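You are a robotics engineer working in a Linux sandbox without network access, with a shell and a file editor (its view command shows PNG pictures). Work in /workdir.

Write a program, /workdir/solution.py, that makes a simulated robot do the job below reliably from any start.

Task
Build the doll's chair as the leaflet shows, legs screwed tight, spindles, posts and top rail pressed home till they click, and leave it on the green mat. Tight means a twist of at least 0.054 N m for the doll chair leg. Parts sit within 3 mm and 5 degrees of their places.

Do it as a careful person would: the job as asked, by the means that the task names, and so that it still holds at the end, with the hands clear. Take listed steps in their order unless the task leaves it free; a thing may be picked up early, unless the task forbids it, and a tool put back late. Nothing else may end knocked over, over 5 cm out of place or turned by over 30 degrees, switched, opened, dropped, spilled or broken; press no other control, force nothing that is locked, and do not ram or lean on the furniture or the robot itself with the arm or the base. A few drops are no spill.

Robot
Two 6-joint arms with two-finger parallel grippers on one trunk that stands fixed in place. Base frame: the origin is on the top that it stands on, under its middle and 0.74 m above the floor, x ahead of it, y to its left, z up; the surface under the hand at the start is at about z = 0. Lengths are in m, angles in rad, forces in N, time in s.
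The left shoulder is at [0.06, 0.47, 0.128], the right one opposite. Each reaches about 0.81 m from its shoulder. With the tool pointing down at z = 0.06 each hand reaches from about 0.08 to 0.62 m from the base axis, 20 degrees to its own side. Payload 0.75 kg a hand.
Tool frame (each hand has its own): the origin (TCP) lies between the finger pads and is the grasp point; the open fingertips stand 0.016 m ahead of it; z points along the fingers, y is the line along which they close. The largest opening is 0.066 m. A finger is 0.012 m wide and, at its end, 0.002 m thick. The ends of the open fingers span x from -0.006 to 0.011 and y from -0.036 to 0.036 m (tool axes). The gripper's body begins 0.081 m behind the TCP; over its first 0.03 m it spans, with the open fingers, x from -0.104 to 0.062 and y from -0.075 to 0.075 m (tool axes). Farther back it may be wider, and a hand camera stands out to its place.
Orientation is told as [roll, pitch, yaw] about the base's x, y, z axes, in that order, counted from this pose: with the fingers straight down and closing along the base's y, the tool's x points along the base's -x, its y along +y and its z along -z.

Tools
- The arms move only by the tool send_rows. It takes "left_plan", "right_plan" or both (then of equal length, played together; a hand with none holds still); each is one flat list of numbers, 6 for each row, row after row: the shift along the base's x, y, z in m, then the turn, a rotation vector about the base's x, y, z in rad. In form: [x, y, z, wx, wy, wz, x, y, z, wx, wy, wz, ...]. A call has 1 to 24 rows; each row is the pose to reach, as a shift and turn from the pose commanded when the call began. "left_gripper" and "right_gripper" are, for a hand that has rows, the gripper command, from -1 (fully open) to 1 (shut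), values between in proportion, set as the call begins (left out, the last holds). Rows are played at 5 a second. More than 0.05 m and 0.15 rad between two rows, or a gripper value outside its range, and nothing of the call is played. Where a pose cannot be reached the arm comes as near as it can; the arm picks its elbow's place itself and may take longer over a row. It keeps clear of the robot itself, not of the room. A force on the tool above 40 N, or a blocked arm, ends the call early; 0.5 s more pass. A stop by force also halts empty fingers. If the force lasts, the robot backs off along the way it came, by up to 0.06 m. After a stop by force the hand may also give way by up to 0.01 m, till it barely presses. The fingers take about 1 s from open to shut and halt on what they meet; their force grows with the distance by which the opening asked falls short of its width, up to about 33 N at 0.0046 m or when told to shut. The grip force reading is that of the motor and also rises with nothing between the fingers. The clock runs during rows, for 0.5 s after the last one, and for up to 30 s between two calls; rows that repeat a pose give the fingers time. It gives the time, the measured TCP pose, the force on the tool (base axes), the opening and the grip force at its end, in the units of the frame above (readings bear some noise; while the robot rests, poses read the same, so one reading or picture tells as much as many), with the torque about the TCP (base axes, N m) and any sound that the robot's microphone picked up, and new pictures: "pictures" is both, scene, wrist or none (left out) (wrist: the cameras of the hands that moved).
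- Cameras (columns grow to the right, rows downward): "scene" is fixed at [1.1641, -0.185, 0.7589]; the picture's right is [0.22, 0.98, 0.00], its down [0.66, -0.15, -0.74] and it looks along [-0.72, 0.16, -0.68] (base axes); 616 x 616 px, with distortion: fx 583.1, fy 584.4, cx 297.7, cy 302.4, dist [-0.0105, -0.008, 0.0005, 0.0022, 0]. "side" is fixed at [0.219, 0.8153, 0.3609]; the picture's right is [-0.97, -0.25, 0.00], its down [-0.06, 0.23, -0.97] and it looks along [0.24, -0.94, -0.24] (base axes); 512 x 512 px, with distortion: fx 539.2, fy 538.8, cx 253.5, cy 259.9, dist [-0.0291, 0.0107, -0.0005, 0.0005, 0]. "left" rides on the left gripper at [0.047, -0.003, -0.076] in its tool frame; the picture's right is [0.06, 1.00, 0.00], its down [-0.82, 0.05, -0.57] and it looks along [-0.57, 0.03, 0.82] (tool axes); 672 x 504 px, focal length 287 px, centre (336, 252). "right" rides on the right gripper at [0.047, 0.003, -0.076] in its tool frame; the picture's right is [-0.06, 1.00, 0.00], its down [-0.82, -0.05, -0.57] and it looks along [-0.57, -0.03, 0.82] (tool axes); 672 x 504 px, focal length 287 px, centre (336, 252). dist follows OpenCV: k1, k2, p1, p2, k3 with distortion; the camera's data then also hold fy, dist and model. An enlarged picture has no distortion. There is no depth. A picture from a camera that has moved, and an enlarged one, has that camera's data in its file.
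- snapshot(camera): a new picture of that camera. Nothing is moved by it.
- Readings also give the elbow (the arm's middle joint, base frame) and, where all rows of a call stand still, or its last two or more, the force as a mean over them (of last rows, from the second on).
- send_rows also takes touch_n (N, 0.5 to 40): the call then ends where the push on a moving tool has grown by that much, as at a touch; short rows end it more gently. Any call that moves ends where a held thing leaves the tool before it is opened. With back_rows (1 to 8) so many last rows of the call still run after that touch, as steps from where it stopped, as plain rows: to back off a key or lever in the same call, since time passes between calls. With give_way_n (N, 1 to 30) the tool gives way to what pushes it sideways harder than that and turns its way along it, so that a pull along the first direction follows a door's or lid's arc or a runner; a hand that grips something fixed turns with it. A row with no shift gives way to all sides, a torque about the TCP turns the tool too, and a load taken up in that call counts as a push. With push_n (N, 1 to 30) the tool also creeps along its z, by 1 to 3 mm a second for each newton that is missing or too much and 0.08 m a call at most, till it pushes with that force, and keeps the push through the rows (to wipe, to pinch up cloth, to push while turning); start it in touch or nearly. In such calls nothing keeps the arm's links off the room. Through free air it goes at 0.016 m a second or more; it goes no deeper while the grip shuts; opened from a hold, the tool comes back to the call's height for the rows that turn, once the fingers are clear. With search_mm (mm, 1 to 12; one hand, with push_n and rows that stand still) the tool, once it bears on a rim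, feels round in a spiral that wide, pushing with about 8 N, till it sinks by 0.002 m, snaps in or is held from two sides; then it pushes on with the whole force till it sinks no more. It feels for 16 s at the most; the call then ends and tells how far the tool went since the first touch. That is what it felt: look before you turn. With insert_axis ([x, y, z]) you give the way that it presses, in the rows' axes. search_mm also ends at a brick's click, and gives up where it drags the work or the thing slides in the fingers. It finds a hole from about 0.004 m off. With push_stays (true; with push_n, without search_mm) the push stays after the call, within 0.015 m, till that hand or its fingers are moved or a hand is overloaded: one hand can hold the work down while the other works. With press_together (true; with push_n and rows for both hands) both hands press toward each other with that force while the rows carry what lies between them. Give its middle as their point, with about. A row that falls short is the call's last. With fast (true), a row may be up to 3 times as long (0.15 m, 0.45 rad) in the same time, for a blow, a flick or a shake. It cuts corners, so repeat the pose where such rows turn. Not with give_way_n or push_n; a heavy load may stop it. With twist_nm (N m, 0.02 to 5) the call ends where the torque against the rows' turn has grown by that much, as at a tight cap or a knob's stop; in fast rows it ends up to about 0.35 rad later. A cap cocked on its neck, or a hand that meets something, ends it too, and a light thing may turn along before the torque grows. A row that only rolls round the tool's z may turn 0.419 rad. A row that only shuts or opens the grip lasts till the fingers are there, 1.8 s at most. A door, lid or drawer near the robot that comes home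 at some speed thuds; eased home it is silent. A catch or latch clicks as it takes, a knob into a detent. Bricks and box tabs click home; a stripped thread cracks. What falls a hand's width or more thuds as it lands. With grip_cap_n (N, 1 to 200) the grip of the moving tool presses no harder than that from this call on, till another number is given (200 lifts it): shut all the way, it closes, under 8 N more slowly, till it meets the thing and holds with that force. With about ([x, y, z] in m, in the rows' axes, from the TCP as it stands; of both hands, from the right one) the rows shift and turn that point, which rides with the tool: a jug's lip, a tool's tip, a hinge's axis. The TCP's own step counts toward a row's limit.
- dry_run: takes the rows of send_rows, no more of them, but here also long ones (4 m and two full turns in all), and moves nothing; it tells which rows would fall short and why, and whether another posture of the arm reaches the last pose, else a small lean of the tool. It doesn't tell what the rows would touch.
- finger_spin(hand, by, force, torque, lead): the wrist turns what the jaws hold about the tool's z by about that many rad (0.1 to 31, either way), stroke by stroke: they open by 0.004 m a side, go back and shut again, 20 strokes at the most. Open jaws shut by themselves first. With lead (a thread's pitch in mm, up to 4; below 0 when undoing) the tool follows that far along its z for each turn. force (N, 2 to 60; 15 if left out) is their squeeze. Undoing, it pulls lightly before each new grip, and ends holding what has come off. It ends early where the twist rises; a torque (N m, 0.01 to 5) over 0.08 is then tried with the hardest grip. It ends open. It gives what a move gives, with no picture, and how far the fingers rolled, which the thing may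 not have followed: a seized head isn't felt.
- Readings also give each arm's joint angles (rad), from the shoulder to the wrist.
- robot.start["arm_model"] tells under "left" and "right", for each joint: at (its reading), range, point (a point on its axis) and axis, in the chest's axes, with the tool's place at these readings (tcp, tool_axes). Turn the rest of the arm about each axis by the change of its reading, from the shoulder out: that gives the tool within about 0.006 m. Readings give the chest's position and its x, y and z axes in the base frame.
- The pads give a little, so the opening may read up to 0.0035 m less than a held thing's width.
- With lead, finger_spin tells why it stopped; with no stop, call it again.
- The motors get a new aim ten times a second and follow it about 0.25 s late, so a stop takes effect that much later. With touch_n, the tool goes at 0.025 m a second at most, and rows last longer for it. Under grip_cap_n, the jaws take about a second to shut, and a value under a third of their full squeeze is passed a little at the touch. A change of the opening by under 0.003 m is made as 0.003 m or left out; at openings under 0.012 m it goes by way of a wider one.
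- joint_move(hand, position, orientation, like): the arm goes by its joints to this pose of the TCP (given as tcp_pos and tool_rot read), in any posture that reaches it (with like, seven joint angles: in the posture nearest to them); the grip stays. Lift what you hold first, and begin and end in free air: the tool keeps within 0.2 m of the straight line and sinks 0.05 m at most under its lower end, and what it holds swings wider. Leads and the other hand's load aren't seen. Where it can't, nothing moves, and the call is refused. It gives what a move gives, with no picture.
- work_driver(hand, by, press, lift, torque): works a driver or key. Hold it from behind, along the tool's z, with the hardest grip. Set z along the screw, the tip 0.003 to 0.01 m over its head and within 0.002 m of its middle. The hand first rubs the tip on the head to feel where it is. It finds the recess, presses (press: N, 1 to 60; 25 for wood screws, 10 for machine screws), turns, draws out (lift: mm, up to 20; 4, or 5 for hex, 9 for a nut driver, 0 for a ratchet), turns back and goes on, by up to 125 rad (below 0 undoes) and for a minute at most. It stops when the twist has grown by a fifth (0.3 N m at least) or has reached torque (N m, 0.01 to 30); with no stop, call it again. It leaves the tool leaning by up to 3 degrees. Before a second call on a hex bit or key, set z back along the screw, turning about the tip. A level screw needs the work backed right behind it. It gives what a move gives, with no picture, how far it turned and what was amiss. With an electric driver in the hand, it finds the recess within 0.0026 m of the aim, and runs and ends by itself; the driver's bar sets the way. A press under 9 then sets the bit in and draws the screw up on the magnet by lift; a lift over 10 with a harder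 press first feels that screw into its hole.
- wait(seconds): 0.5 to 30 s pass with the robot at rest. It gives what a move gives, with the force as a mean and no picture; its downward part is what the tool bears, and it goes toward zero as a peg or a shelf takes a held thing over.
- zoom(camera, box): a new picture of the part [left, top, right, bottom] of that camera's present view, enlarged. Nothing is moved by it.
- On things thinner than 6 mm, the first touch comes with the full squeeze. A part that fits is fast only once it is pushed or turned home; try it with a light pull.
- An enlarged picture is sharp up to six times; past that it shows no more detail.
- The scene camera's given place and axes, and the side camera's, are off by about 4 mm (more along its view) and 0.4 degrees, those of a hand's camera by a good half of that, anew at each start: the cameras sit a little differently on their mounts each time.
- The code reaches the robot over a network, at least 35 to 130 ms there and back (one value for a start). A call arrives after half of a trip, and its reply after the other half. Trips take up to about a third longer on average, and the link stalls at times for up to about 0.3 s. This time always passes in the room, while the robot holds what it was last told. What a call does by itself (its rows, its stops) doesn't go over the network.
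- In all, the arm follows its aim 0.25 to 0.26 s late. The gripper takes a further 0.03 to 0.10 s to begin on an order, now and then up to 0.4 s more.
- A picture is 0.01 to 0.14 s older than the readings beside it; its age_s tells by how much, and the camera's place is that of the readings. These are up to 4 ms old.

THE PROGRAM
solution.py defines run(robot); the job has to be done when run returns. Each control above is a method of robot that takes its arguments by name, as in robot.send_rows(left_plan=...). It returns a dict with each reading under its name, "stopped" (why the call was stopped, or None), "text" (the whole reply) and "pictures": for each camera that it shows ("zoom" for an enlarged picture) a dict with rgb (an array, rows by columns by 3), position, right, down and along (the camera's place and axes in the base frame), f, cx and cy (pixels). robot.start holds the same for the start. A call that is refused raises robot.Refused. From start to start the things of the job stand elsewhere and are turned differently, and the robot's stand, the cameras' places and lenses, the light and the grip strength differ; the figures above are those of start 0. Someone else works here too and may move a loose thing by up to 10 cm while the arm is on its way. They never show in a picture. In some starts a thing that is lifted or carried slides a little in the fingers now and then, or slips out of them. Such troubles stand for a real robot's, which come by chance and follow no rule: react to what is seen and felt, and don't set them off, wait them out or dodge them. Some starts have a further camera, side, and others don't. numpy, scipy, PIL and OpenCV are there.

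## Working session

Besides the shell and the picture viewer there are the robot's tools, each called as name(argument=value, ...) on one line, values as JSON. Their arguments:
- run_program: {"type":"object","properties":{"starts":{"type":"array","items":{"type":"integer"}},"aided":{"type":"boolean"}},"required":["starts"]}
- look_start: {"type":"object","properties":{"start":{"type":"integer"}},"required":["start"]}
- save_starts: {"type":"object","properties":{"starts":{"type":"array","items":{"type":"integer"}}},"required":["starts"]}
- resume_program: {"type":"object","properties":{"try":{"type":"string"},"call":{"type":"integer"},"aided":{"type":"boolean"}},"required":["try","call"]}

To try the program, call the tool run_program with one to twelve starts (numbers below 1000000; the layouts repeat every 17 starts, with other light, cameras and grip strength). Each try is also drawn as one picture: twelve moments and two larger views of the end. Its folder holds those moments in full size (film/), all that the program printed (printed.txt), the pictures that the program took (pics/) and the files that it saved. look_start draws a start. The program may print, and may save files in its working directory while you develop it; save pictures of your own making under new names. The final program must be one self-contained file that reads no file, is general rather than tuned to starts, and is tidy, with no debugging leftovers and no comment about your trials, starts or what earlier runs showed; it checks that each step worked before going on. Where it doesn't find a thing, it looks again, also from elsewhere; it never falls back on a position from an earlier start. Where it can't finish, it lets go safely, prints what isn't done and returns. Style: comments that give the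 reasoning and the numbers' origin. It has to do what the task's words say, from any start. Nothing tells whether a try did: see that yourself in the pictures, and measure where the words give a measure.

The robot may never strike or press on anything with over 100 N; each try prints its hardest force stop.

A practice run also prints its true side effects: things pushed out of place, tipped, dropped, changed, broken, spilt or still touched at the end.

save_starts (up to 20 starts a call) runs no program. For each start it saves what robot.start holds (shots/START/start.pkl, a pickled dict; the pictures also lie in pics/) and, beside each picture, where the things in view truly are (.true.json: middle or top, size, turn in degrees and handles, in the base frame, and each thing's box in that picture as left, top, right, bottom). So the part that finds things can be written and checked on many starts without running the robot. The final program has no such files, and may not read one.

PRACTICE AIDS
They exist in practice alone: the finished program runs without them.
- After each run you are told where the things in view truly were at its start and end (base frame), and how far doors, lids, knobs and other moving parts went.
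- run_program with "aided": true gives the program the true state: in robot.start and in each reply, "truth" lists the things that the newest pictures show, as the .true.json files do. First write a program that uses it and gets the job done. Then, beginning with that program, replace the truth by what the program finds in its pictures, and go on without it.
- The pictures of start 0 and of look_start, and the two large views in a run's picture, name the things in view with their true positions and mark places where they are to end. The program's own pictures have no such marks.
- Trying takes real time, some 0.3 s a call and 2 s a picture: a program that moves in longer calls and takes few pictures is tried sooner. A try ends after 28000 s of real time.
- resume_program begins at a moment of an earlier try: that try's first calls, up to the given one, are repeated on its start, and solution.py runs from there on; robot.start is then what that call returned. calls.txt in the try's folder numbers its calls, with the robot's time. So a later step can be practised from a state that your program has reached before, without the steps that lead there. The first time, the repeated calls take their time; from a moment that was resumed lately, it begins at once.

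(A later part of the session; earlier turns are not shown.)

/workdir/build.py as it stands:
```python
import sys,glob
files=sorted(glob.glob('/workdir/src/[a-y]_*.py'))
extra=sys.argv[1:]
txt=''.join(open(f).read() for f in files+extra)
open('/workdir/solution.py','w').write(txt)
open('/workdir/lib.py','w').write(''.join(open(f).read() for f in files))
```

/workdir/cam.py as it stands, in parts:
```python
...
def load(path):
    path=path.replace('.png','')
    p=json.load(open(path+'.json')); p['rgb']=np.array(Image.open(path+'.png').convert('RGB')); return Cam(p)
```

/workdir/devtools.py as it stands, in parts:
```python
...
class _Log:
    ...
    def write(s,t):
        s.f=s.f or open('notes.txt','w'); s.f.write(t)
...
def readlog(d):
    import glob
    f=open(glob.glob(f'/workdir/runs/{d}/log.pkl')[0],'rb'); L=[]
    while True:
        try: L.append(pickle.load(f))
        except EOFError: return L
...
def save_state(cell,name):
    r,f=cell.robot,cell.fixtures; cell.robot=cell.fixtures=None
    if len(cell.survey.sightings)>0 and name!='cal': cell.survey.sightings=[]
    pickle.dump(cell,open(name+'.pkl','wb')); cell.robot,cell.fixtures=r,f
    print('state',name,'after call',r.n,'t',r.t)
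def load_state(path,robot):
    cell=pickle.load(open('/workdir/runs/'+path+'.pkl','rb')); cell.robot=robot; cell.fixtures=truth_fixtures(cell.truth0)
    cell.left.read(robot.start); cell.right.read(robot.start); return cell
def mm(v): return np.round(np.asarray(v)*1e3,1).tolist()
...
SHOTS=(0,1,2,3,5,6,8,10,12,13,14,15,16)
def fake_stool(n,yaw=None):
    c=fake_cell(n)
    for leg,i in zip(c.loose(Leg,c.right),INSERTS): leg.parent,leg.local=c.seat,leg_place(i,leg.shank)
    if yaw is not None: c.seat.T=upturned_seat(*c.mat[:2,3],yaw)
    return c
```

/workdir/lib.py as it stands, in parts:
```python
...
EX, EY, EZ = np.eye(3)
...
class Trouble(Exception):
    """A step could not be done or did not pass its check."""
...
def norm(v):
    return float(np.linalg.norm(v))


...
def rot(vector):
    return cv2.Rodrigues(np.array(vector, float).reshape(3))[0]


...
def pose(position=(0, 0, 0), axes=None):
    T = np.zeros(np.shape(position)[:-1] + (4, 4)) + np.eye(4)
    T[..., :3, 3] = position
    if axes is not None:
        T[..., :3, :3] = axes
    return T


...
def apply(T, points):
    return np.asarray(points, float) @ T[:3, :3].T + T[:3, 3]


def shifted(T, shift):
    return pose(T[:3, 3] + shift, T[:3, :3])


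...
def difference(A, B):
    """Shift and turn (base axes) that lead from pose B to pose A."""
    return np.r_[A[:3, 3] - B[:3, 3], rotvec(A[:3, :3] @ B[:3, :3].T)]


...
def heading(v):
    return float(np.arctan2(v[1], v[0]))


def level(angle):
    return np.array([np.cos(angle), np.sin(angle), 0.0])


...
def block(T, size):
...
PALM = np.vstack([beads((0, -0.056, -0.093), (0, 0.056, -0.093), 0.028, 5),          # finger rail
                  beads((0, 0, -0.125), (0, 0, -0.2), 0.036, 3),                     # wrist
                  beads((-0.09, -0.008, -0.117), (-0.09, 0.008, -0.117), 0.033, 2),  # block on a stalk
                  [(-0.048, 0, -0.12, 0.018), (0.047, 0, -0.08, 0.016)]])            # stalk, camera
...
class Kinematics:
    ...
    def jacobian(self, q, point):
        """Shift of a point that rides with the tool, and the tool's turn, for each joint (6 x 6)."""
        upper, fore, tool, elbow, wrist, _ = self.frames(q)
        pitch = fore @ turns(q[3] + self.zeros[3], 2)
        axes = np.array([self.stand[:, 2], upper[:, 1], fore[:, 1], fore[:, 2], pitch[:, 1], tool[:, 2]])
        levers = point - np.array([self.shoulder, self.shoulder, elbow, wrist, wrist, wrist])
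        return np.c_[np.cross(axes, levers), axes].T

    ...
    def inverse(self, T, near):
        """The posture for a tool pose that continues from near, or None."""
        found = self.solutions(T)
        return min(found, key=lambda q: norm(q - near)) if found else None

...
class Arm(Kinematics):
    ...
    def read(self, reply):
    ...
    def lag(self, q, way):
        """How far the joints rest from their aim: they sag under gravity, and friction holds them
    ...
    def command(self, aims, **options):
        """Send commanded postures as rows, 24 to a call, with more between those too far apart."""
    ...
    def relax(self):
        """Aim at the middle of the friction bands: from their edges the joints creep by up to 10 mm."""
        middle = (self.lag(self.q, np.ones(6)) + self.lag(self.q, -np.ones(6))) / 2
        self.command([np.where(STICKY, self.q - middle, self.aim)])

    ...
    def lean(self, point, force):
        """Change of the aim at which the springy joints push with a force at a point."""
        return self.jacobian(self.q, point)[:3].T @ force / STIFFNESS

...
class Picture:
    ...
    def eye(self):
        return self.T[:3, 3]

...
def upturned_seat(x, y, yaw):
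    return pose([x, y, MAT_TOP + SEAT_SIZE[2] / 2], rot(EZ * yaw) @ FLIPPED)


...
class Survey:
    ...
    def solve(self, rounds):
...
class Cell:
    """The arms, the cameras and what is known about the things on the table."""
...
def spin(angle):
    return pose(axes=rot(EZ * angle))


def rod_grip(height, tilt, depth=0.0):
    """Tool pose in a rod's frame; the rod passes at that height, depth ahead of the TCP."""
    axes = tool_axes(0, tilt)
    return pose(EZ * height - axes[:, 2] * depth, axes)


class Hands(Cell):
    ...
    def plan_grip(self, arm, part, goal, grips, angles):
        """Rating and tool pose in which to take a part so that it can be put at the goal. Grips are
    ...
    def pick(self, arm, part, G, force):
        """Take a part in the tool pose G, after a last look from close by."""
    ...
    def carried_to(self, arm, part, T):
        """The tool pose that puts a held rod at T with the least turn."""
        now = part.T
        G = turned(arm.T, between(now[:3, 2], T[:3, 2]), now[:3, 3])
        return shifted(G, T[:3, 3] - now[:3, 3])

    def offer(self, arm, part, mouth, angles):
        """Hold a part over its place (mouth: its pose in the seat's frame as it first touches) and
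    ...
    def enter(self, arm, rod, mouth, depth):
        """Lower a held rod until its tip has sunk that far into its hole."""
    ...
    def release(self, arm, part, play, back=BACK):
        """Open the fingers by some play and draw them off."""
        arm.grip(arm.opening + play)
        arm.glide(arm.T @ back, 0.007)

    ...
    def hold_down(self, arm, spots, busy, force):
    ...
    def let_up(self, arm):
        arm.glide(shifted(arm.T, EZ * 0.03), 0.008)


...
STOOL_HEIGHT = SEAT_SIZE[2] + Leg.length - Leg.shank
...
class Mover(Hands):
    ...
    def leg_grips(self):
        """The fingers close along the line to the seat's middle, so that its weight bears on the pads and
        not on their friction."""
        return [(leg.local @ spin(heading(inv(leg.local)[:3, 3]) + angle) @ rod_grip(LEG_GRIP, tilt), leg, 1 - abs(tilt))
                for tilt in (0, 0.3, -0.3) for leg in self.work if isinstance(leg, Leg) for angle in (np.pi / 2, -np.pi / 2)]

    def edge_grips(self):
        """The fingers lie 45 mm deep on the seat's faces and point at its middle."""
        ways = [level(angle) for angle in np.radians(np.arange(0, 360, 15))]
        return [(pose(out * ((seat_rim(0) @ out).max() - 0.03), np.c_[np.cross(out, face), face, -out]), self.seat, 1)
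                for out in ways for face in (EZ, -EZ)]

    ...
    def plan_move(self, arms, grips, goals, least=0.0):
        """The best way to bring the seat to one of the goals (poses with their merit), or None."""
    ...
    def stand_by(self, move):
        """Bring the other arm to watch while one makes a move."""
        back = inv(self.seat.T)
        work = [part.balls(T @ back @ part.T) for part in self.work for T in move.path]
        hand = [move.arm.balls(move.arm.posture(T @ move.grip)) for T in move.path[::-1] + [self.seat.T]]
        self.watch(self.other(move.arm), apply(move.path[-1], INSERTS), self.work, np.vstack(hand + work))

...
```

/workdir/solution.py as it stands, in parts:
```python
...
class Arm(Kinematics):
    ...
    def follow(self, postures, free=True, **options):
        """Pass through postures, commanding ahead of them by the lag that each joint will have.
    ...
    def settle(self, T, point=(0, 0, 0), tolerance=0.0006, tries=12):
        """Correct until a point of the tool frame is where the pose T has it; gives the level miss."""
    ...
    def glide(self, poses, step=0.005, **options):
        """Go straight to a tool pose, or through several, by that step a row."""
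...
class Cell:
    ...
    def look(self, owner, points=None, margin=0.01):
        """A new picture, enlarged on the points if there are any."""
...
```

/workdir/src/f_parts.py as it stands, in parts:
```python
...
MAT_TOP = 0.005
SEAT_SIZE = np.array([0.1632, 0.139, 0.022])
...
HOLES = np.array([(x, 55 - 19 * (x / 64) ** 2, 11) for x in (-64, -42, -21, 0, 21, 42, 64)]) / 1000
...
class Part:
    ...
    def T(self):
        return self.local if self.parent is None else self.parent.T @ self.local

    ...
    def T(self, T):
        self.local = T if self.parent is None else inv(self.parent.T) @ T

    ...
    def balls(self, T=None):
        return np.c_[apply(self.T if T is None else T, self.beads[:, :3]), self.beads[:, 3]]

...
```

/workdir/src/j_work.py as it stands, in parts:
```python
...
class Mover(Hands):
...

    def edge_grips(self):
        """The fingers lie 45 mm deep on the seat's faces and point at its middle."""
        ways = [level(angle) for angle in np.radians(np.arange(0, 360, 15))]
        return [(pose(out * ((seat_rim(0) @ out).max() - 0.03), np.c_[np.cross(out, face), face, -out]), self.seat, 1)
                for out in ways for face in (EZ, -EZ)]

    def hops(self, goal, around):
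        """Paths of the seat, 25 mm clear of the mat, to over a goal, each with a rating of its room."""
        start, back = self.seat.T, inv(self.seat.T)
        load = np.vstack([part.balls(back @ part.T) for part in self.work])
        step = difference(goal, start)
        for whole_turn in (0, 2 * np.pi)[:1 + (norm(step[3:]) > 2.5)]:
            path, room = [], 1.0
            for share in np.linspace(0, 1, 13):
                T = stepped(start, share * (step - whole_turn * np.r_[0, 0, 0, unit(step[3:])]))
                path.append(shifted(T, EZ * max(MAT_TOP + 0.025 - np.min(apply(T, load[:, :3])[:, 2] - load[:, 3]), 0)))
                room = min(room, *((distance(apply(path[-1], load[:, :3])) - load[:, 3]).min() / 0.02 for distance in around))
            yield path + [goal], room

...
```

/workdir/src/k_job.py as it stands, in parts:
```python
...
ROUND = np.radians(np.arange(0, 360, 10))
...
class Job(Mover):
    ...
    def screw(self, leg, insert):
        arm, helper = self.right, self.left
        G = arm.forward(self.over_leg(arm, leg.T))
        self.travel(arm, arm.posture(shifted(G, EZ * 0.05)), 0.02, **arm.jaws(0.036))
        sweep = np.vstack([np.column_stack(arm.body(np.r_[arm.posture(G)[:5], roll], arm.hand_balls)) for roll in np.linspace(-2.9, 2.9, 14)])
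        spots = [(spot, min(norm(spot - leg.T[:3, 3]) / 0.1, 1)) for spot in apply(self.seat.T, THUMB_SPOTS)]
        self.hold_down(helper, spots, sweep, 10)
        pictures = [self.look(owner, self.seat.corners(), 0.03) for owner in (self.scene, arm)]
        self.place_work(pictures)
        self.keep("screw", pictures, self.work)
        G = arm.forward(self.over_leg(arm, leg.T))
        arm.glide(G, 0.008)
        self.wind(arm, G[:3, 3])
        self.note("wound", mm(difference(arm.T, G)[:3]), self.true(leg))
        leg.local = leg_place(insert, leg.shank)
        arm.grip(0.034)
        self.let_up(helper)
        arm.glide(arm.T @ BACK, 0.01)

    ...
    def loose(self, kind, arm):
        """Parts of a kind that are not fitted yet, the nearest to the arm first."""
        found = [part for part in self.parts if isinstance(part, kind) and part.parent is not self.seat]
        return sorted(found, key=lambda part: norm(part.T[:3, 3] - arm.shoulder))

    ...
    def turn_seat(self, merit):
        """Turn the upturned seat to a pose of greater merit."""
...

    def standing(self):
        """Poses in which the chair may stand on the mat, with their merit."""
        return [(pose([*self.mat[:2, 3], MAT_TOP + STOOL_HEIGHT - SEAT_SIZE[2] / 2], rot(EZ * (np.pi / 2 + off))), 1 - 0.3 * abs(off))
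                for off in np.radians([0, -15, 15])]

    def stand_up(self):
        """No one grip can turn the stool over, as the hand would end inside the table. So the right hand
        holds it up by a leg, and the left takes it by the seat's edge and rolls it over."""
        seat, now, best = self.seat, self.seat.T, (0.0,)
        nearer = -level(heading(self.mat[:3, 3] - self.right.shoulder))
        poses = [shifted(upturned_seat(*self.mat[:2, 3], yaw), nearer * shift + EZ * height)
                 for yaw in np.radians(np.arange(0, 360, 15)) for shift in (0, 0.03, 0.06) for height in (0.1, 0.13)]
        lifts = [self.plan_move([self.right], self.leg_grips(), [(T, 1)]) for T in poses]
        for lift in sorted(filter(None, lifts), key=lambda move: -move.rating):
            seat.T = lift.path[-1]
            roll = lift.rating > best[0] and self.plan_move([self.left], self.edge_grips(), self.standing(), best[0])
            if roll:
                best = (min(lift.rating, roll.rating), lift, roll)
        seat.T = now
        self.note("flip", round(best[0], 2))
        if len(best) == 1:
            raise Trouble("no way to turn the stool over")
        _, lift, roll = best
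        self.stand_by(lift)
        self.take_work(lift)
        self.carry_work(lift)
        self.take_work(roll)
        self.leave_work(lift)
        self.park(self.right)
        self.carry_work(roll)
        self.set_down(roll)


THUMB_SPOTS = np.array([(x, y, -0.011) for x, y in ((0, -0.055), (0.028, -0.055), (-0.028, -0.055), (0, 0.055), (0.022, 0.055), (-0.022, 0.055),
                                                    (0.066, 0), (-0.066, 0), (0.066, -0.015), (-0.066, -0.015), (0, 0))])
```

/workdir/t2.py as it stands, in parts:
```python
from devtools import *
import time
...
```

```bash
cd /workdir; python3 - <<'E'
s=open('src/k_job.py').read()
old=s[s.index("    def standing(self):"):s.index("    def stand_up(self):")]
new='''    def standing(self):
        """Poses in which the chair may stand, with their merit. The left hand reaches all the holes only
        if the back faces it and is as near as the mat allows."""
        towards = heading(self.left.shoulder - self.mat[:3, 3])
        place = np.r_[self.mat[:2, 3], MAT_TOP + STOOL_HEIGHT - SEAT_SIZE[2] / 2] + 0.025 * level(towards)
        return [(pose(place, rot(EZ * (towards - np.pi / 2 + off))), 1 - 2 * abs(off)) for off in (0, 0.13, -0.13)]

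'''
s=s.replace(old,new)
s=s.replace('''

THUMB_SPOTS''','''
    def fit_upright(self, rod, hole):
        arm, helper, mouth = self.left, self.right, pose(hole)
        _, G = self.plan_grip(arm, rod, self.seat.T @ pose(hole - EZ * rod.shank), UPRIGHT_GRIPS, ROUND)
        if G is None:
            raise Trouble(f"no grip on the {rod.name}")
        self.pick(arm, rod, G, 200)
        self.offer(arm, rod, mouth, ROUND)
        self.enter(arm, rod, mouth, 0.003)
        self.hold_down(helper, [(spot, 1 - 4 * norm(local - [0, -0.04, 0.011])) for local, spot in zip(FRONT_SPOTS, apply(self.seat.T, FRONT_SPOTS))], arm.balls(), 8)
        self.press(arm, rod, self.seat.T @ pose(hole - EZ * rod.shank))
        rod.parent, rod.local = self.seat, pose(hole - EZ * rod.shank)
        self.release(arm, rod, 0.005)
        self.let_up(helper)

    def press(self, arm, part, home):
        G = self.carried_to(arm, part, home)
        q, trim = arm.inverse(G, arm.q), np.zeros(6)
        rest = q - arm.lag(q, arm.way)
        for force in np.arange(0, 32, 2.5):
            reply = arm.command([rest + trim + arm.lean(G[:3, 3], -EZ * force)])
            miss = difference(G, arm.T)
            self.note("press", force, mm(miss), arm.force, arm.opening, self.true(part), self.true(self.seat))
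            if "click" in reply["text"]:
                break
            trim += 0.6 * np.linalg.solve(arm.jacobian(arm.q, arm.T[:3, 3]), miss * [1, 1, 0, 1, 1, 1])
        arm.command([rest + share * (arm.aim - rest) for share in (0.66, 0.33, 0)])
        arm.relax()
        self.note("eased", mm(difference(G, arm.T)), arm.force, self.true(part), self.true(self.seat))


UPRIGHT_GRIPS = [(rod_grip(0.104, tilt, 0.005) @ spin(roll), merit) for tilt, merit in ((1.45, 1), (1.3, 0.99), (1.15, 0.98), (1.0, 0.97)) for roll in (0,)]
FRONT_SPOTS = np.array([(x, y, 0.011) for x in (-0.04, 0, 0.04) for y in (-0.04, -0.02)])
THUMB_SPOTS''')
open('src/k_job.py','w').write(s)
E
cat > e3.py <<'E'
import sys; sys.path.insert(0,'/workdir')
from devtools import *
@guarded
def run(robot):
    n=3 if abs(robot.start['t']-pickle.load(open('/workdir/view/t3.pkl','rb')))<2 else 10
    cell=load_state(f'025_start{n}/legs',robot)
    cell.stand_up(); cell.note(mm(cell.seat.T[:3,3]),cell.true(cell.seat)); save_state(cell,'up')
    for i in (1,2):
        cell.fit_upright(cell.loose(Spindle,cell.left)[0],HOLES[i])
E
cat > t1.py <<'E'
from devtools import *
Cell.note=lambda s,*a:print(*a,end=' ')
class Done(Exception): pass
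def stop(s,m): raise Done
Job.stand_by=stop
for n in SHOTS[int(sys.argv[1])::2] if (sys:=__import__('sys')) else ():
    for yaw in (0.3,):
        c=fake_stool(n,yaw+n); t=time.time()
        try: c.stand_up()
        except Done: pass
        except Trouble as e: print(e)
        print(n,round(time.time()-t,1))
E
python3 build.py; grep -n "^60[3-5] \|^63[1-3] " runs/025_start3/calls.txt runs/025_start10/calls.txt | cut -c1-150; sed -i 's/^from devtools import \*/from devtools import *\nimport sys/; s/ if (sys:=__import__(.sys.)) else ()//' t1.py; (python3 t1.py 0 > view/o0.txt & python3 t1.py 1 > view/o1.txt; wait); cat view/o0.txt view/o1.txt; head -5 runs/025_start3/calls.txt
```

```text
runs/025_start3/calls.txt:603:603 949.4 s send_rows
runs/025_start3/calls.txt:604:604 949.6 s snapshot
runs/025_start3/calls.txt:605:605 962.9 s send_rows
runs/025_start3/calls.txt:631:631 1016.9 s send_rows
runs/025_start3/calls.txt:632:632 1017.0 s snapshot
runs/025_start3/calls.txt:633:633 1019.3 s send_rows
runs/025_start10/calls.txt:603:603 891.8 s send_rows
runs/025_start10/calls.txt:604:604 892.6 s send_rows
runs/025_start10/calls.txt:605:605 893.3 s send_rows
runs/025_start10/calls.txt:631:631 924.5 s send_rows
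runs/025_start10/calls.txt:632:632 924.6 s snapshot
runs/025_start10/calls.txt:633:633 934.7 s send_rows
flip 0.08 0 16.5
flip 0.15 2 17.1
flip 0.15 5 23.6
flip 0.59 8 12.2
flip 0.07 12 15.1
flip 0.15 14 10.3
flip 0.27 16 10.5
flip 0.15 1 16.0
flip 0.15 3 15.5
flip 0.15 6 12.0
flip 0.08 10 9.3
flip 0.0 no way to turn the stool over
13 9.2
flip 0.08 15 24.1
1 1.0 s joint_move
2 1.9 s joint_move
3 5.9 s send_rows
4 9.0 s send_rows
5 9.1 s zoom
```

```bash
cd /workdir; cat > t1.py <<'E'
from devtools import *
import sys
Cell.note=lambda s,*a:None
n=int(sys.argv[1])
c=fake_stool(n,0.3+n); seat=c.seat; now=seat.T
nearer = -level(heading(c.mat[:3, 3] - c.right.shoulder))
print(n)
for yaw in range(0,360,15):
    out=[]
    for shift,height in ((0,.1),(.06,.1),(.06,.13)):
        seat.T=now
        T=shifted(upturned_seat(*c.mat[:2,3],np.radians(yaw)),nearer*shift+EZ*height)
        m=c.plan_move([c.right],c.leg_grips(),[(T,1)])
        seat.T=T
        r=c.plan_move([c.left],c.edge_grips(),c.standing())
        out.append((m and round(m.rating,2), r and (round(r.rating,2),round(np.degrees(heading((T@r.grip)[:3,2]))),round(np.degrees(heading((r.path[-1]@r.grip)[:3,2]))))))
    print(yaw,out)
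E
(python3 t1.py 0 > view/o0.txt & python3 t1.py 13 > view/o1.txt; wait); cat view/o0.txt view/o1.txt
```

```text
0
0 [(0.69, None), (0.84, None), (0.7, None)]
15 [(0.7, None), (0.84, None), (0.7, None)]
30 [(0.7, None), (0.82, None), (0.7, None)]
45 [(0.7, None), (0.81, None), (0.7, None)]
60 [(0.7, None), (0.84, None), (0.7, None)]
75 [(0.7, None), (0.85, None), (0.7, None)]
90 [(0.7, None), (0.86, None), (0.7, None)]
105 [(0.63, None), (0.85, None), (0.7, None)]
120 [(0.52, None), (0.82, None), (0.66, (0.05, -120, -86))]
135 [(None, (0.07, -105, -86)), (0.78, (0.07, -105, -86)), (0.6, (0.08, -105, -86))]
150 [(None, (0.08, -105, -79)), (0.68, (0.08, -105, -79)), (None, (0.08, -105, -79))]
165 [(None, None), (0.61, (0.03, -90, -79)), (None, (0.06, -90, -79))]
180 [(None, None), (None, None), (None, (0.03, -120, -19))]
195 [(None, (0.05, -105, -19)), (None, (0.06, -105, -19)), (None, (0.06, -105, -19))]
210 [(None, (0.07, -90, -19)), (None, (0.07, -90, -19)), (None, (0.07, -90, -19))]
225 [(None, (0.08, -15, -86)), (None, None), (None, None)]
240 [(None, (0.06, 0, -86)), (0.61, None), (None, None)]
255 [(None, (0.08, 0, -79)), (0.7, None), (0.63, None)]
270 [(0.54, None), (0.7, None), (0.7, None)]
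285 [(0.7, None), (0.7, None), (0.7, None)]
300 [(0.7, (0.04, 0, -19)), (0.7, None), (0.7, None)]
315 [(0.7, None), (0.75, None), (0.7, None)]
330 [(0.7, None), (0.8, None), (0.7, None)]
345 [(0.7, None), (0.82, None), (0.7, None)]
13
0 [(0.56, None), (0.77, None), (0.7, None)]
15 [(0.68, None), (0.76, None), (0.7, None)]
30 [(0.7, None), (0.74, None), (0.7, None)]
45 [(0.68, None), (0.76, None), (0.7, None)]
60 [(0.67, None), (0.79, None), (0.7, None)]
75 [(0.59, None), (0.8, None), (0.7, None)]
90 [(0.39, None), (0.8, None), (0.7, None)]
105 [(None, None), (0.77, None), (0.58, None)]
120 [(None, None), (0.73, None), (None, None)]
135 [(None, None), (0.64, None), (None, (0.05, -105, -83))]
150 [(None, (0.07, -90, -83)), (None, (0.05, -90, -91)), (None, (0.06, -90, -91))]
165 [(None, (0.21, -90, -76)), (None, None), (None, None)]
180 [(None, None), (None, None), (None, None)]
195 [(None, None), (None, None), (None, (0.05, -105, -23))]
210 [(None, (0.07, -90, -23)), (None, (0.07, -90, -23)), (None, (0.08, -90, -23))]
225 [(None, (0.06, -15, -83)), (None, None), (None, (0.02, -15, -83))]
240 [(None, (0.24, -15, -76)), (None, None), (None, (0.07, -15, -76))]
255 [(None, None), (None, None), (None, None)]
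270 [(None, None), (None, None), (None, None)]
285 [(None, None), (None, (0.05, -15, -23)), (None, (0.06, -15, -23))]
300 [(None, None), (0.58, None), (None, None)]
315 [(None, None), (0.68, None), (None, None)]
330 [(None, None), (0.73, None), (0.51, None)]
345 [(None, None), (0.76, None), (0.67, None)]
```

```bash
cd /workdir; python3 - <<'E'
s=open('src/j_work.py').read()
old=s[s.index("    def edge_grips(self):"):s.index("    def hops(self")]
new='''    def edge_grips(self):
        """The fingers lie 45 mm deep on the seat's faces, half way between two legs."""
        grips, seat = [], block(np.eye(4), SEAT_SIZE)
        for side, slant, face in itertools.product(range(4), np.radians(np.arange(-40, 41, 10)), (EZ, -EZ)):
            out = level(side * np.pi / 2 + slant)
            grip = pose(level(side * np.pi / 2) * SEAT_SIZE / 2 - 0.03 * out, np.c_[np.cross(out, face), face, -out])
            if np.min(seat(apply(grip, PALM[:, :3])) - PALM[:, 3]) > 0.005:
                grips.append((grip, self.seat, 1 - 0.2 * abs(slant)))
        return grips

'''
open('src/j_work.py','w').write(s.replace(old,new))
E
python3 build.py; (python3 t1.py 0 > view/o0.txt & python3 t1.py 13 > view/o1.txt; wait); cat view/o0.txt view/o1.txt | grep -v "None), (.*None), (.*None)\]"
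```

```text
0
90 [(0.7, (0.41, -120, -109)), (0.86, (0.41, -120, -109)), (0.7, (0.43, -120, -109))]
105 [(0.63, (0.47, -115, -106)), (0.85, (0.48, -115, -106)), (0.7, (0.52, -115, -106))]
120 [(0.52, (0.54, -100, -106)), (0.82, None), (0.66, (0.23, -100, -106))]
135 [(None, (0.43, -95, -104)), (0.78, (0.44, -95, -104)), (0.6, (0.48, -95, -104))]
150 [(None, (0.27, -90, -94)), (0.68, (0.26, -90, -94)), (None, (0.31, -80, -96))]
165 [(None, (0.02, -65, -96)), (0.61, (0.08, -85, -84)), (None, (0.19, -85, -84))]
180 [(None, (0.0, -70, -84)), (None, None), (None, None)]
195 [(None, (0.07, -115, -9)), (None, (0.07, -115, -9)), (None, (0.07, -115, -9))]
210 [(None, (0.07, -100, -9)), (None, (0.42, -20, -104)), (None, (0.45, -20, -104))]
225 [(None, (0.52, -5, -104)), (None, (0.36, -5, -96)), (None, (0.36, -5, -96))]
240 [(None, (0.38, 10, -104)), (0.61, (0.12, -10, -84)), (None, (0.14, 0, -86))]
255 [(None, (0.15, 5, -84)), (0.7, None), (0.63, None)]
285 [(0.7, None), (0.7, (0.07, -25, -9)), (0.7, (0.07, -25, -9))]
300 [(0.7, (0.07, -10, -9)), (0.7, (0.46, -20, -6)), (0.7, (0.46, -20, -6))]
315 [(0.7, (0.46, -5, -6)), (0.75, (0.29, -15, -4)), (0.7, (0.29, -15, -4))]
330 [(0.7, (0.4, 10, -6)), (0.8, None), (0.7, None)]
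13
150 [(None, (0.49, -80, -93)), (None, (0.36, -90, -83)), (None, (0.5, -80, -93))]
165 [(None, (0.37, -65, -93)), (None, (0.19, -85, -81)), (None, (0.3, -75, -83))]
180 [(None, (0.11, -70, -81)), (None, None), (None, None)]
195 [(None, (0.07, -105, -16)), (None, (0.09, -105, -16)), (None, (0.09, -105, -16))]
210 [(None, (0.33, -100, -6)), (None, (0.28, -20, -93)), (None, (0.59, -20, -93))]
225 [(None, (0.2, -5, -93)), (None, (0.4, -15, -91)), (None, (0.49, -15, -91))]
240 [(None, (0.2, -10, -81)), (None, (0.07, -10, -81)), (None, (0.24, -10, -81))]
255 [(None, None), (None, None), (None, (0.11, -45, -16))]
270 [(None, (0.08, -30, -16)), (None, (0.12, -40, -6)), (None, (0.15, -40, -6))]
285 [(None, (0.18, -25, -6)), (None, None), (None, None)]
```

```bash
cd /workdir; python3 - <<'E'
s=open('src/k_job.py').read()
old=s[s.index("    def stand_up(self):"):s.index("        self.stand_by(lift)")]
new='''    def plan_rolls(self):
        """Poses in which the right hand can hold the upturned stool out, each with the left hand's move
        from there to a standing pose; the best last."""
        seat, now, rolls = self.seat, self.seat.T, []
        nearer = -level(heading(self.mat[:3, 3] - self.right.shoulder))
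        for yaw, shift, height in itertools.product(ROUND, (0.06, 0.02), (0.13, 0.1)):
            seat.T = T = shifted(upturned_seat(*self.mat[:2, 3], yaw), nearer * shift + EZ * height)
            least = 0.7 * max([roll.rating for _, roll in rolls], default=0)
            if self.plan_move([self.right], self.leg_grips(), [(T, 1)], 0.4):
                roll = self.plan_move([self.left], self.edge_grips(), self.standing(), least)
                rolls += [(T, roll)] if roll else []
        seat.T = now
        return sorted(rolls, key=lambda r: r[1].rating)

    def stand_up(self):
        """No one grip can turn the stool over, as the hand would end inside the table. So the right hand
        holds it up by a leg, and the left takes it by the seat's edge and rolls it over."""
        rolls = self.plan_rolls()
        for _ in range(3 if rolls else 0):
            wanted, top = rolls[-1]
            lifts = ((self.plan_move([self.right], self.leg_grips(), [(T, 1)], 0.3), roll)
                     for T, roll in rolls[::-1] if roll.rating > 0.7 * top.rating)
            lift, roll = next((pair for pair in lifts if pair[0]), (None, None))
            self.note("flip", round(top.rating, 2), lift and (round(lift.rating, 2), round(roll.rating, 2)))
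            if lift:
                break
            self.turn_seat(lambda T: 0.51 + 0.49 * T[:3, 0] @ wanted[:3, 0])
        else:
            raise Trouble("no way to turn the stool over")
'''
open('src/k_job.py','w').write(s.replace(old,new))
E
cat > t1.py <<'E'
from devtools import *
import sys
Cell.note=lambda s,*a:print(*a,end=' ')
class Done(Exception): pass
def stop(s,m):
    if m.path[-1][2,3]>.05: raise Done
def put(s,m): s.seat.T=m.path[-1]; print('turn',round(m.rating,2),end=' ')
Job.stand_by=stop; Job.take_work=Job.carry_work=lambda s,m:None; Job.set_down=put
for n in SHOTS[int(sys.argv[1])::2]:
    for yaw in (0.3,):
        c=fake_stool(n,yaw+n); t=time.time()
        try: c.stand_up()
        except Done: pass
        except Trouble as e: print(e)
        print(n,round(time.time()-t,1))
E
python3 build.py; (python3 t1.py 0 > view/o0.txt & python3 t1.py 1 > view/o1.txt; wait); cat view/o0.txt view/o1.txt
```

```text
flip 0.56 (0.41, 0.54) 0 25.6
flip 0.58 (0.7, 0.58) 2 24.4
flip 0.58 (0.38, 0.55) 5 25.6
flip 0.75 (0.65, 0.75) 8 26.0
flip 0.66 (0.7, 0.51) 12 26.2
flip 0.58 (0.7, 0.58) 14 15.0
flip 0.61 (0.43, 0.61) 16 12.8
flip 0.58 (0.82, 0.58) 1 22.2
flip 0.58 (0.7, 0.58) 3 22.7
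flip 0.58 (0.55, 0.58) 6 22.4
flip 0.51 (0.69, 0.51) 10 18.5
flip 0.6 None turn 0.45 flip 0.6 (0.56, 0.59) 13 22.0
flip 0.43 (0.7, 0.43) 15 24.1
```

```bash
cd /workdir; cat > e3.py <<'E'
import sys; sys.path.insert(0,'/workdir')
from devtools import *
@guarded
def run(robot):
    n=3 if robot.start['t']>940 else 10
    cell=load_state(f'025_start{n}/legs',robot)
    cell.stand_up(); cell.note(mm(cell.seat.T[:3,3]),cell.true(cell.seat)); save_state(cell,'up')
    for i in (1,2):
        cell.fit_upright(cell.loose(Spindle,cell.left)[0],HOLES[i])
E
cp e3.py solution.py
```

```text
(no output)
```

resume_program(try="025_start3", call=604, aided=true)

```text
start 3: the program ran to its end; ended at 1103 s after 84 calls; force stops 0; side effects: doll spindle5 is still touched; picture: runs/028_start3/film.png
truly, at the start (base frame, m): green mat top [0.435, -0.071, 0.005], turned -62.0 degrees; doll chair seat middle [0.435, -0.071, 0.016], turned -62.0 degrees; doll chair leg middle [0.753, -0.268, 0.074], turned 136.0 degrees; doll chair leg middle [0.688, -0.205, 0.074], turned 136.0 degrees; doll chair leg middle [0.701, -0.322, 0.074], turned 136.0 degrees; doll chair leg middle [0.636, -0.259, 0.074], turned 136.0 degrees; corner post middle [0.247, 0.079, 0.069], turned 128.0 degrees; thin spindle middle [0.328, 0.122, 0.069], turned 128.0 degrees; thin spindle middle [0.297, 0.162, 0.069], turned 128.0 degrees; thin spindle middle [0.211, 0.127, 0.069], turned 128.0 degrees; thin spindle middle [0.267, 0.202, 0.069], turned 128.0 degrees; thin spindle middle [0.236, 0.241, 0.069], turned 128.0 degrees; corner post middle [0.174, 0.175, 0.069], turned 128.0 degrees; top rail middle [0.579, -0.38, 0.021], turned 124.0 degrees; leaflet middle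 [0.165, -0.247, 0.133], turned 126.0 degrees; green mat middle [0.435, -0.071, 0.003], turned -62.0 degrees
truly, at the end (base frame, m): green mat top [0.435, -0.07, 0.005], turned -62.0 degrees; doll chair seat middle [0.416, -0.044, 0.141], turned 31.0 degrees; doll chair leg middle [0.351, -0.037, 0.071], turned -81.0 degrees; doll chair leg middle [0.391, -0.115, 0.071], turned 55.0 degrees; doll chair leg middle [0.49, -0.054, 0.071], turned 151.0 degrees; doll chair leg middle [0.439, 0.018, 0.071], turned -125.0 degrees; corner post middle [0.247, 0.079, 0.069], turned 128.0 degrees; thin spindle middle [0.328, 0.122, 0.069], turned 128.0 degrees; thin spindle middle [0.297, 0.162, 0.069], turned 128.0 degrees; thin spindle middle [0.211, 0.127, 0.069], turned 128.0 degrees; thin spindle middle [0.267, 0.202, 0.069], turned 128.0 degrees; thin spindle middle [0.357, -0.027, 0.23], turned 168.0 degrees; corner post middle [0.174, 0.175, 0.069], turned 128.0 degrees; top rail middle [0.546, -0.391, 0.021], turned 124.0 degrees; leaflet middle [0.165, -0.247, 0.133], turned 126.0 degrees; green mat middle [0.435, -0.07, 0.003], turned -62.0 degrees
state up after call 38 t 1030.4
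FAIL Trouble('the spindle does not go into its hole') ['run:9', 'fit_upright:1598', 'enter:1229']
```

```bash
cd /workdir; cat runs/028_start3/notes.txt | cut -c1-220; ls runs/028_start3/*.jpg
```

```text
[0 950s] flip 0.58 (0.7, 0.58)
[5 966s] work [0.3, -0.7, 0.0, 0.0, -0.0, -5.4] 0.62 0
[5 966s] discs 0 [0.0, 0.0, 0.0]
[10 975s] taken 0.0162 [0.1, -0.1, -0.6, 0.9, 3.6, 0.8]
[14 984s] carried 0.016 [0.8, -0.3, -3.9, -11.8, -0.2, 5.2] [394.4, -116.5, 141.7] ([0.4, -0.111, 0.14], 106.0, 177, [0.125, 0.155])
[19 990s] aloft [8.6, 7.0, -1.6, 33.7, -59.7, -67.6] [0.68 0.56 0.52] ([0.401, -0.11, 0.14], 106.0, 176, [0.124, 0.155])
[22 996s] taken 0.0218 [-0.9, -0.1, -0.1, 0.7, -1.1, -6.5]
[31 1022s] carried 0.0218 [0.7, -0.2, -4.2, 0.7, -30.4, 3.4] [421.5, -50.9, 162.5] ([0.42, -0.053, 0.163], 36.0, 2, [0.149, 0.176])
[37 1030s] work [4.8, 0.1, 0.0, 0.0, 0.0, 12.5] 0.73 0
[37 1030s] discs 7 [0.0, 0.2, -0.8]
[38 1030s] [425.5, -50.2, 141.0] ([0.423, -0.051, 0.141], 36.0, 0, [0.13, 0.152])
[38 1030s] grip 1 0.92 1.0
[38 1030s] grip 0.99 1.0 1.0
[44 1050s] pick [2.8, 1.5, 0.7, 1.6, 2.2, 0.0] [0.77 0.81]
[47 1056s] opening 0.0074
[54 1070s] work [0.4, -0.3, 0.0, 0.0, 0.0, -0.6] 0.69 0
[54 1070s] discs 13 [-0.4, 0.0, 0.8]
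[55 1070s] held [0.1, -1.5, 0.6, -9.7, 0.3, -1.6] [0.73 0.5  0.52]
[62 1081s] enter [0.6, -0.0] [0.8, -1.1, 0.0]
[65 1083s] work [0.1, 0.3, 0.0, 0.0, 0.0, -5.8] 0.68 0
[65 1083s] discs 12 [-0.3, -0.0, 1.2]
[66 1083s] held [1.1, -0.3, 0.9, -4.2, -16.3, -5.8] [0.73 0.52 0.39]
[71 1091s] enter [0.4, -0.7] [1.0, -1.5, 0.7]
[74 1093s] work [-5.9, 6.5, 0.0, 0.0, 0.0, -59.0] 0.68 0
[74 1093s] discs 12 [-0.2, 0.1, -0.6]
[75 1093s] held [0.8, 0.1, -0.5, -1.9, -8.3, -5.1] [0.75 0.52 0.57]
[80 1101s] enter [0.0, -0.4] [0.8, -0.9, 0.4]
[83 1102s] work [-0.3, 0.8, 0.0, 0.0, 0.0, -9.0] 0.68 0
[83 1102s] discs 12 [-0.3, 0.1, 0.6]
[84 1102s] held [-0.3, 0.5, -0.6, 7.2, 2.4, -3.9] [0.73 0.53 0.54]
runs/028_start3/k0005_work.jpg
runs/028_start3/k0018_work.jpg
runs/028_start3/k0019_aloft.jpg
runs/028_start3/k0037_work.jpg
runs/028_start3/k0044_pick.jpg
runs/028_start3/k0055_inspect.jpg
runs/028_start3/k0066_inspect.jpg
runs/028_start3/k0075_inspect.jpg
runs/028_start3/k0084_inspect.jpg
```

View /workdir/runs/028_start3/k0055_inspect.jpg

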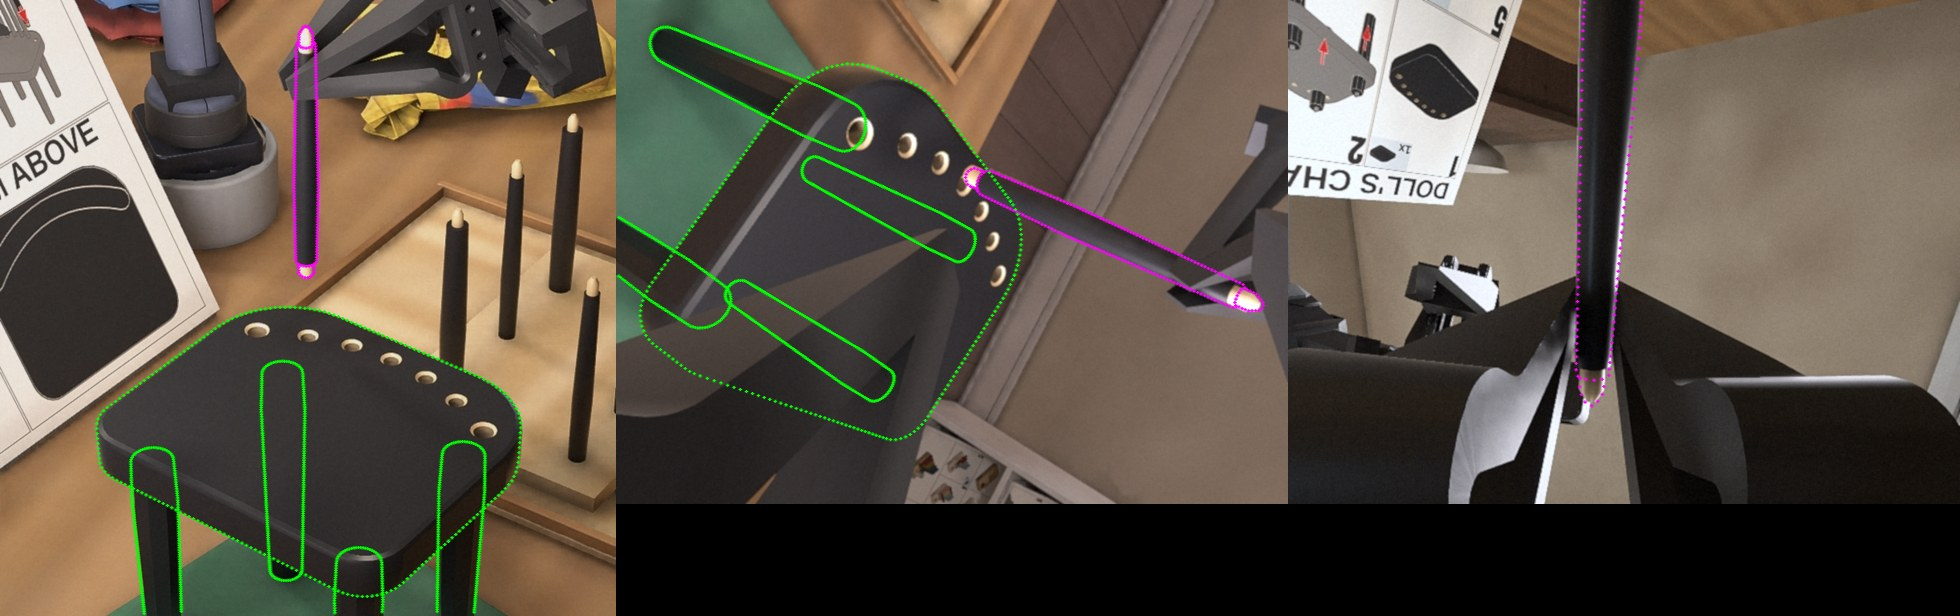

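```bash
cd /workdir; cat > t2.py <<'E'
from devtools import *
import sys
L=readlog(sys.argv[1]); a,b=int(sys.argv[2]),int(sys.argv[3]); s=sys.argv[4]
for i in range(a,b+1):
    n,k,r,dt=L[i]
    if s+'_tcp_pos' in r: print(i,n,len(k.get(s+'_plan',[]))//6,r['t'],mm(r[s+'_tcp_pos']),r[s+'_tool_rot'],r[s+'_contact_force'],r[s+'_gripper_width'],r[s+'_joint angles'])
E
python3 t2.py 028_start3 52 80 left
```

```text
52 send_rows 3 1070.1 [370.0, -27.8, 296.6] [-0.232, -1.316, -1.236] [1.2, -1.4, -4.0] 0.0074 [0.808, 0.237, 0.0, 1.536, 1.422, 0.651, -1.518]
56 send_rows 8 1073.1 [369.7, -29.0, 271.2] [-0.195, -1.314, -1.269] [-0.1, -0.3, 3.0] 0.0075 [0.812, 0.257, 0.0, 1.593, 1.522, 0.635, -1.649]
57 send_rows 3 1074.3 [370.2, -27.8, 269.8] [-0.217, -1.311, -1.248] [0.3, -2.6, 2.8] 0.0075 [0.81, 0.257, 0.0, 1.595, 1.52, 0.639, -1.646]
58 send_rows 3 1075.5 [371.0, -27.4, 266.9] [-0.209, -1.314, -1.25] [0.5, -0.6, 2.0] 0.0075 [0.81, 0.258, 0.0, 1.604, 1.541, 0.634, -1.67]
59 send_rows 3 1076.8 [371.0, -27.1, 265.4] [-0.234, -1.311, -1.223] [-0.2, -1.0, 2.2] 0.0077 [0.81, 0.258, 0.0, 1.609, 1.545, 0.634, -1.669]
60 send_rows 3 1078.0 [370.2, -27.5, 263.9] [-0.223, -1.311, -1.241] [-0.4, 0.8, 2.2] 0.0077 [0.81, 0.26, 0.0, 1.609, 1.545, 0.637, -1.674]
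61 send_rows 3 1079.3 [370.7, -28.2, 266.8] [-0.218, -1.313, -1.244] [0.1, 0.1, -3.7] 0.0077 [0.81, 0.26, 0.0, 1.602, 1.538, 0.637, -1.665]
62 send_rows 6 1081.1 [370.5, -27.8, 262.8] [-0.192, -1.325, -1.271] [1.1, -1.3, 5.0] 0.0077 [0.81, 0.264, 0.0, 1.618, 1.581, 0.635, -1.719]
63 send_rows 7 1083.2 [369.7, -28.4, 281.7] [-0.199, -1.312, -1.269] [3.0, -3.0, -1.8] 0.0077 [0.812, 0.246, 0.0, 1.569, 1.473, 0.642, -1.592]
67 send_rows 5 1085.5 [370.7, -27.9, 271.9] [-0.253, -1.309, -1.215] [-0.3, -1.0, 1.9] 0.0077 [0.806, 0.258, 0.0, 1.587, 1.506, 0.648, -1.621]
68 send_rows 3 1086.8 [370.3, -27.5, 269.1] [-0.267, -1.304, -1.203] [1.1, -1.8, 2.5] 0.0077 [0.806, 0.258, 0.0, 1.592, 1.51, 0.648, -1.623]
69 send_rows 3 1088.0 [370.4, -27.8, 266.8] [-0.26, -1.307, -1.209] [1.0, -1.5, 2.4] 0.0077 [0.806, 0.262, 0.0, 1.597, 1.525, 0.648, -1.644]
70 send_rows 3 1089.3 [370.2, -27.5, 264.1] [-0.258, -1.307, -1.211] [1.1, -0.6, 3.0] 0.0077 [0.806, 0.264, 0.0, 1.602, 1.538, 0.648, -1.658]
71 send_rows 5 1090.9 [371.7, -27.2, 262.7] [-0.274, -1.32, -1.194] [0.9, -0.4, 6.2] 0.0077 [0.805, 0.267, 0.0, 1.613, 1.576, 0.648, -1.696]
72 send_rows 6 1092.7 [369.7, -25.8, 281.1] [-0.293, -1.295, -1.176] [2.3, -1.4, -2.8] 0.0077 [0.805, 0.244, 0.0, 1.567, 1.447, 0.653, -1.543]
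76 send_rows 5 1095.2 [364.2, -18.7, 269.7] [-0.297, -1.297, -1.169] [6.1, -6.8, -1.9] 0.0077 [0.803, 0.223, 0.0, 1.637, 1.517, 0.648, -1.627]
77 send_rows 3 1096.5 [365.2, -17.0, 270.8] [-0.295, -1.298, -1.172] [2.6, -5.1, -0.8] 0.0077 [0.798, 0.222, 0.0, 1.637, 1.515, 0.653, -1.627]
78 send_rows 3 1097.8 [365.9, -17.7, 267.7] [-0.281, -1.307, -1.187] [0.0, -0.9, 2.3] 0.0077 [0.798, 0.229, 0.0, 1.644, 1.543, 0.653, -1.663]
79 send_rows 3 1099.0 [365.6, -17.3, 265.1] [-0.302, -1.302, -1.164] [0.5, -1.6, 2.7] 0.0077 [0.798, 0.229, 0.0, 1.649, 1.546, 0.653, -1.662]
80 send_rows 5 1100.7 [366.2, -17.3, 263.0] [-0.297, -1.311, -1.169] [1.3, -0.2, 5.8] 0.0077 [0.798, 0.232, 0.0, 1.658, 1.574, 0.653, -1.693]
```

```bash
cd /workdir; grep -n " 1030\.\| 1070\." runs/028_start3/calls.txt; cat > e3.py <<'E'
import sys; sys.path.insert(0,'/workdir')
from devtools import *
@guarded
def run(robot):
    self=cell=load_state('028_start3/up',robot)
    rod,hole=cell.loose(Spindle,cell.left)[0],HOLES[1]
    arm, helper, mouth = self.left, self.right, pose(hole)
    _, G = self.plan_grip(arm, rod, self.seat.T @ pose(hole - EZ * rod.shank), UPRIGHT_GRIPS, ROUND)
    self.pick(arm, rod, G, 200)
    self.offer(arm, rod, mouth, ROUND); save_state(cell,'offer')
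    T = self.seat.T @ mouth
    G, tip = self.carried_to(arm, rod, T), rod.local[:3, 3]
    arm.glide(shifted(G, EZ * 0.008))
    arm.settle(shifted(G, EZ * 0.008), tip, 0.001, 3)
    miss = arm.settle(shifted(G, EZ * 0.003), tip)
    k=0
    def shot(tag):
        nonlocal k
        P=[cell.look(o,T[:3,3]+np.outer([0,.01],EZ),0.008) for o in (cell.scene,helper)]
        cell.keep(tag,P,[rod]); cell.note(tag,mm(rod.T[:3,3]-T[:3,3]),mm(rod.T[:3,3]+rod.T[:3,2]*.062),arm.force,cell.true(rod),cell.true(cell.seat))
    shot('above')
    q=arm.inverse(G,arm.q)
    for z in (0.001,-0.001,-0.003,-0.006,-0.009,-0.012):
        arm.follow([arm.inverse(shifted(G,EZ*z),arm.q)],free=False); shot(f'z{z}')
E
cp e3.py solution.py
```

```text
639:639 1030.4 s send_rows
640:640 1030.5 s zoom
641:641 1030.7 s zoom
656:656 1070.1 s send_rows
657:657 1070.2 s zoom
658:658 1070.4 s zoom
659:659 1070.7 s zoom
```

resume_program(try="028_start3", call=642, aided=true)

```text
start 3: the program ran to its end; ended at 1086 s after 55 calls; force stops 0; side effects: doll spindle5 is still touched; picture: runs/029_start3/film.png
truly, at the start (base frame, m): green mat top [0.435, -0.071, 0.005], turned -62.0 degrees; doll chair seat middle [0.435, -0.071, 0.016], turned -62.0 degrees; doll chair leg middle [0.753, -0.268, 0.074], turned 136.0 degrees; doll chair leg middle [0.688, -0.205, 0.074], turned 136.0 degrees; doll chair leg middle [0.701, -0.322, 0.074], turned 136.0 degrees; doll chair leg middle [0.636, -0.259, 0.074], turned 136.0 degrees; corner post middle [0.247, 0.079, 0.069], turned 128.0 degrees; thin spindle middle [0.328, 0.122, 0.069], turned 128.0 degrees; thin spindle middle [0.297, 0.162, 0.069], turned 128.0 degrees; thin spindle middle [0.211, 0.127,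 0.069], turned 128.0 degrees; thin spindle middle [0.267, 0.202, 0.069], turned 128.0 degrees; thin spindle middle [0.236, 0.241, 0.069], turned 128.0 degrees; corner post middle [0.174, 0.175, 0.069], turned 128.0 degrees; top rail middle [0.579, -0.38, 0.021], turned 124.0 degrees; leaflet middle [0.165, -0.247, 0.133], turned 126.0 degrees; green mat middle [0.435, -0.071, 0.003], turned -62.0 degrees
truly, at the end (base frame, m): green mat top [0.435, -0.07, 0.005], turned -62.0 degrees; doll chair seat middle [0.423, -0.051, 0.141], turned 36.0 degrees; doll chair leg middle [0.357, -0.049, 0.071], turned -77.0 degrees; doll chair leg middle [0.404, -0.124, 0.071], turned 59.0 degrees; doll chair leg middle [0.498, -0.057, 0.071], turned 155.0 degrees; doll chair leg middle [0.442, 0.011, 0.071], turned -121.0 degrees; corner post middle [0.247, 0.079, 0.069], turned 128.0 degrees; thin spindle middle [0.328, 0.122, 0.069], turned 128.0 degrees; thin spindle middle [0.297, 0.162, 0.069], turned 128.0 degrees; thin spindle middle [0.211, 0.127, 0.069], turned 128.0 degrees; thin spindle middle [0.267, 0.202, 0.069], turned 128.0 degrees; thin spindle middle [0.361, -0.038, 0.211], turned 166.0 degrees; corner post middle [0.174, 0.175, 0.069], turned 128.0 degrees; top rail middle [0.546, -0.391, 0.021], turned 124.0 degrees; green mat middle [0.435, -0.07, 0.002], turned -62.0 degrees; leaflet middle [0.165, -0.247, 0.133], turned 126.0 degrees
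state offer after call 17 t 1069.7
```

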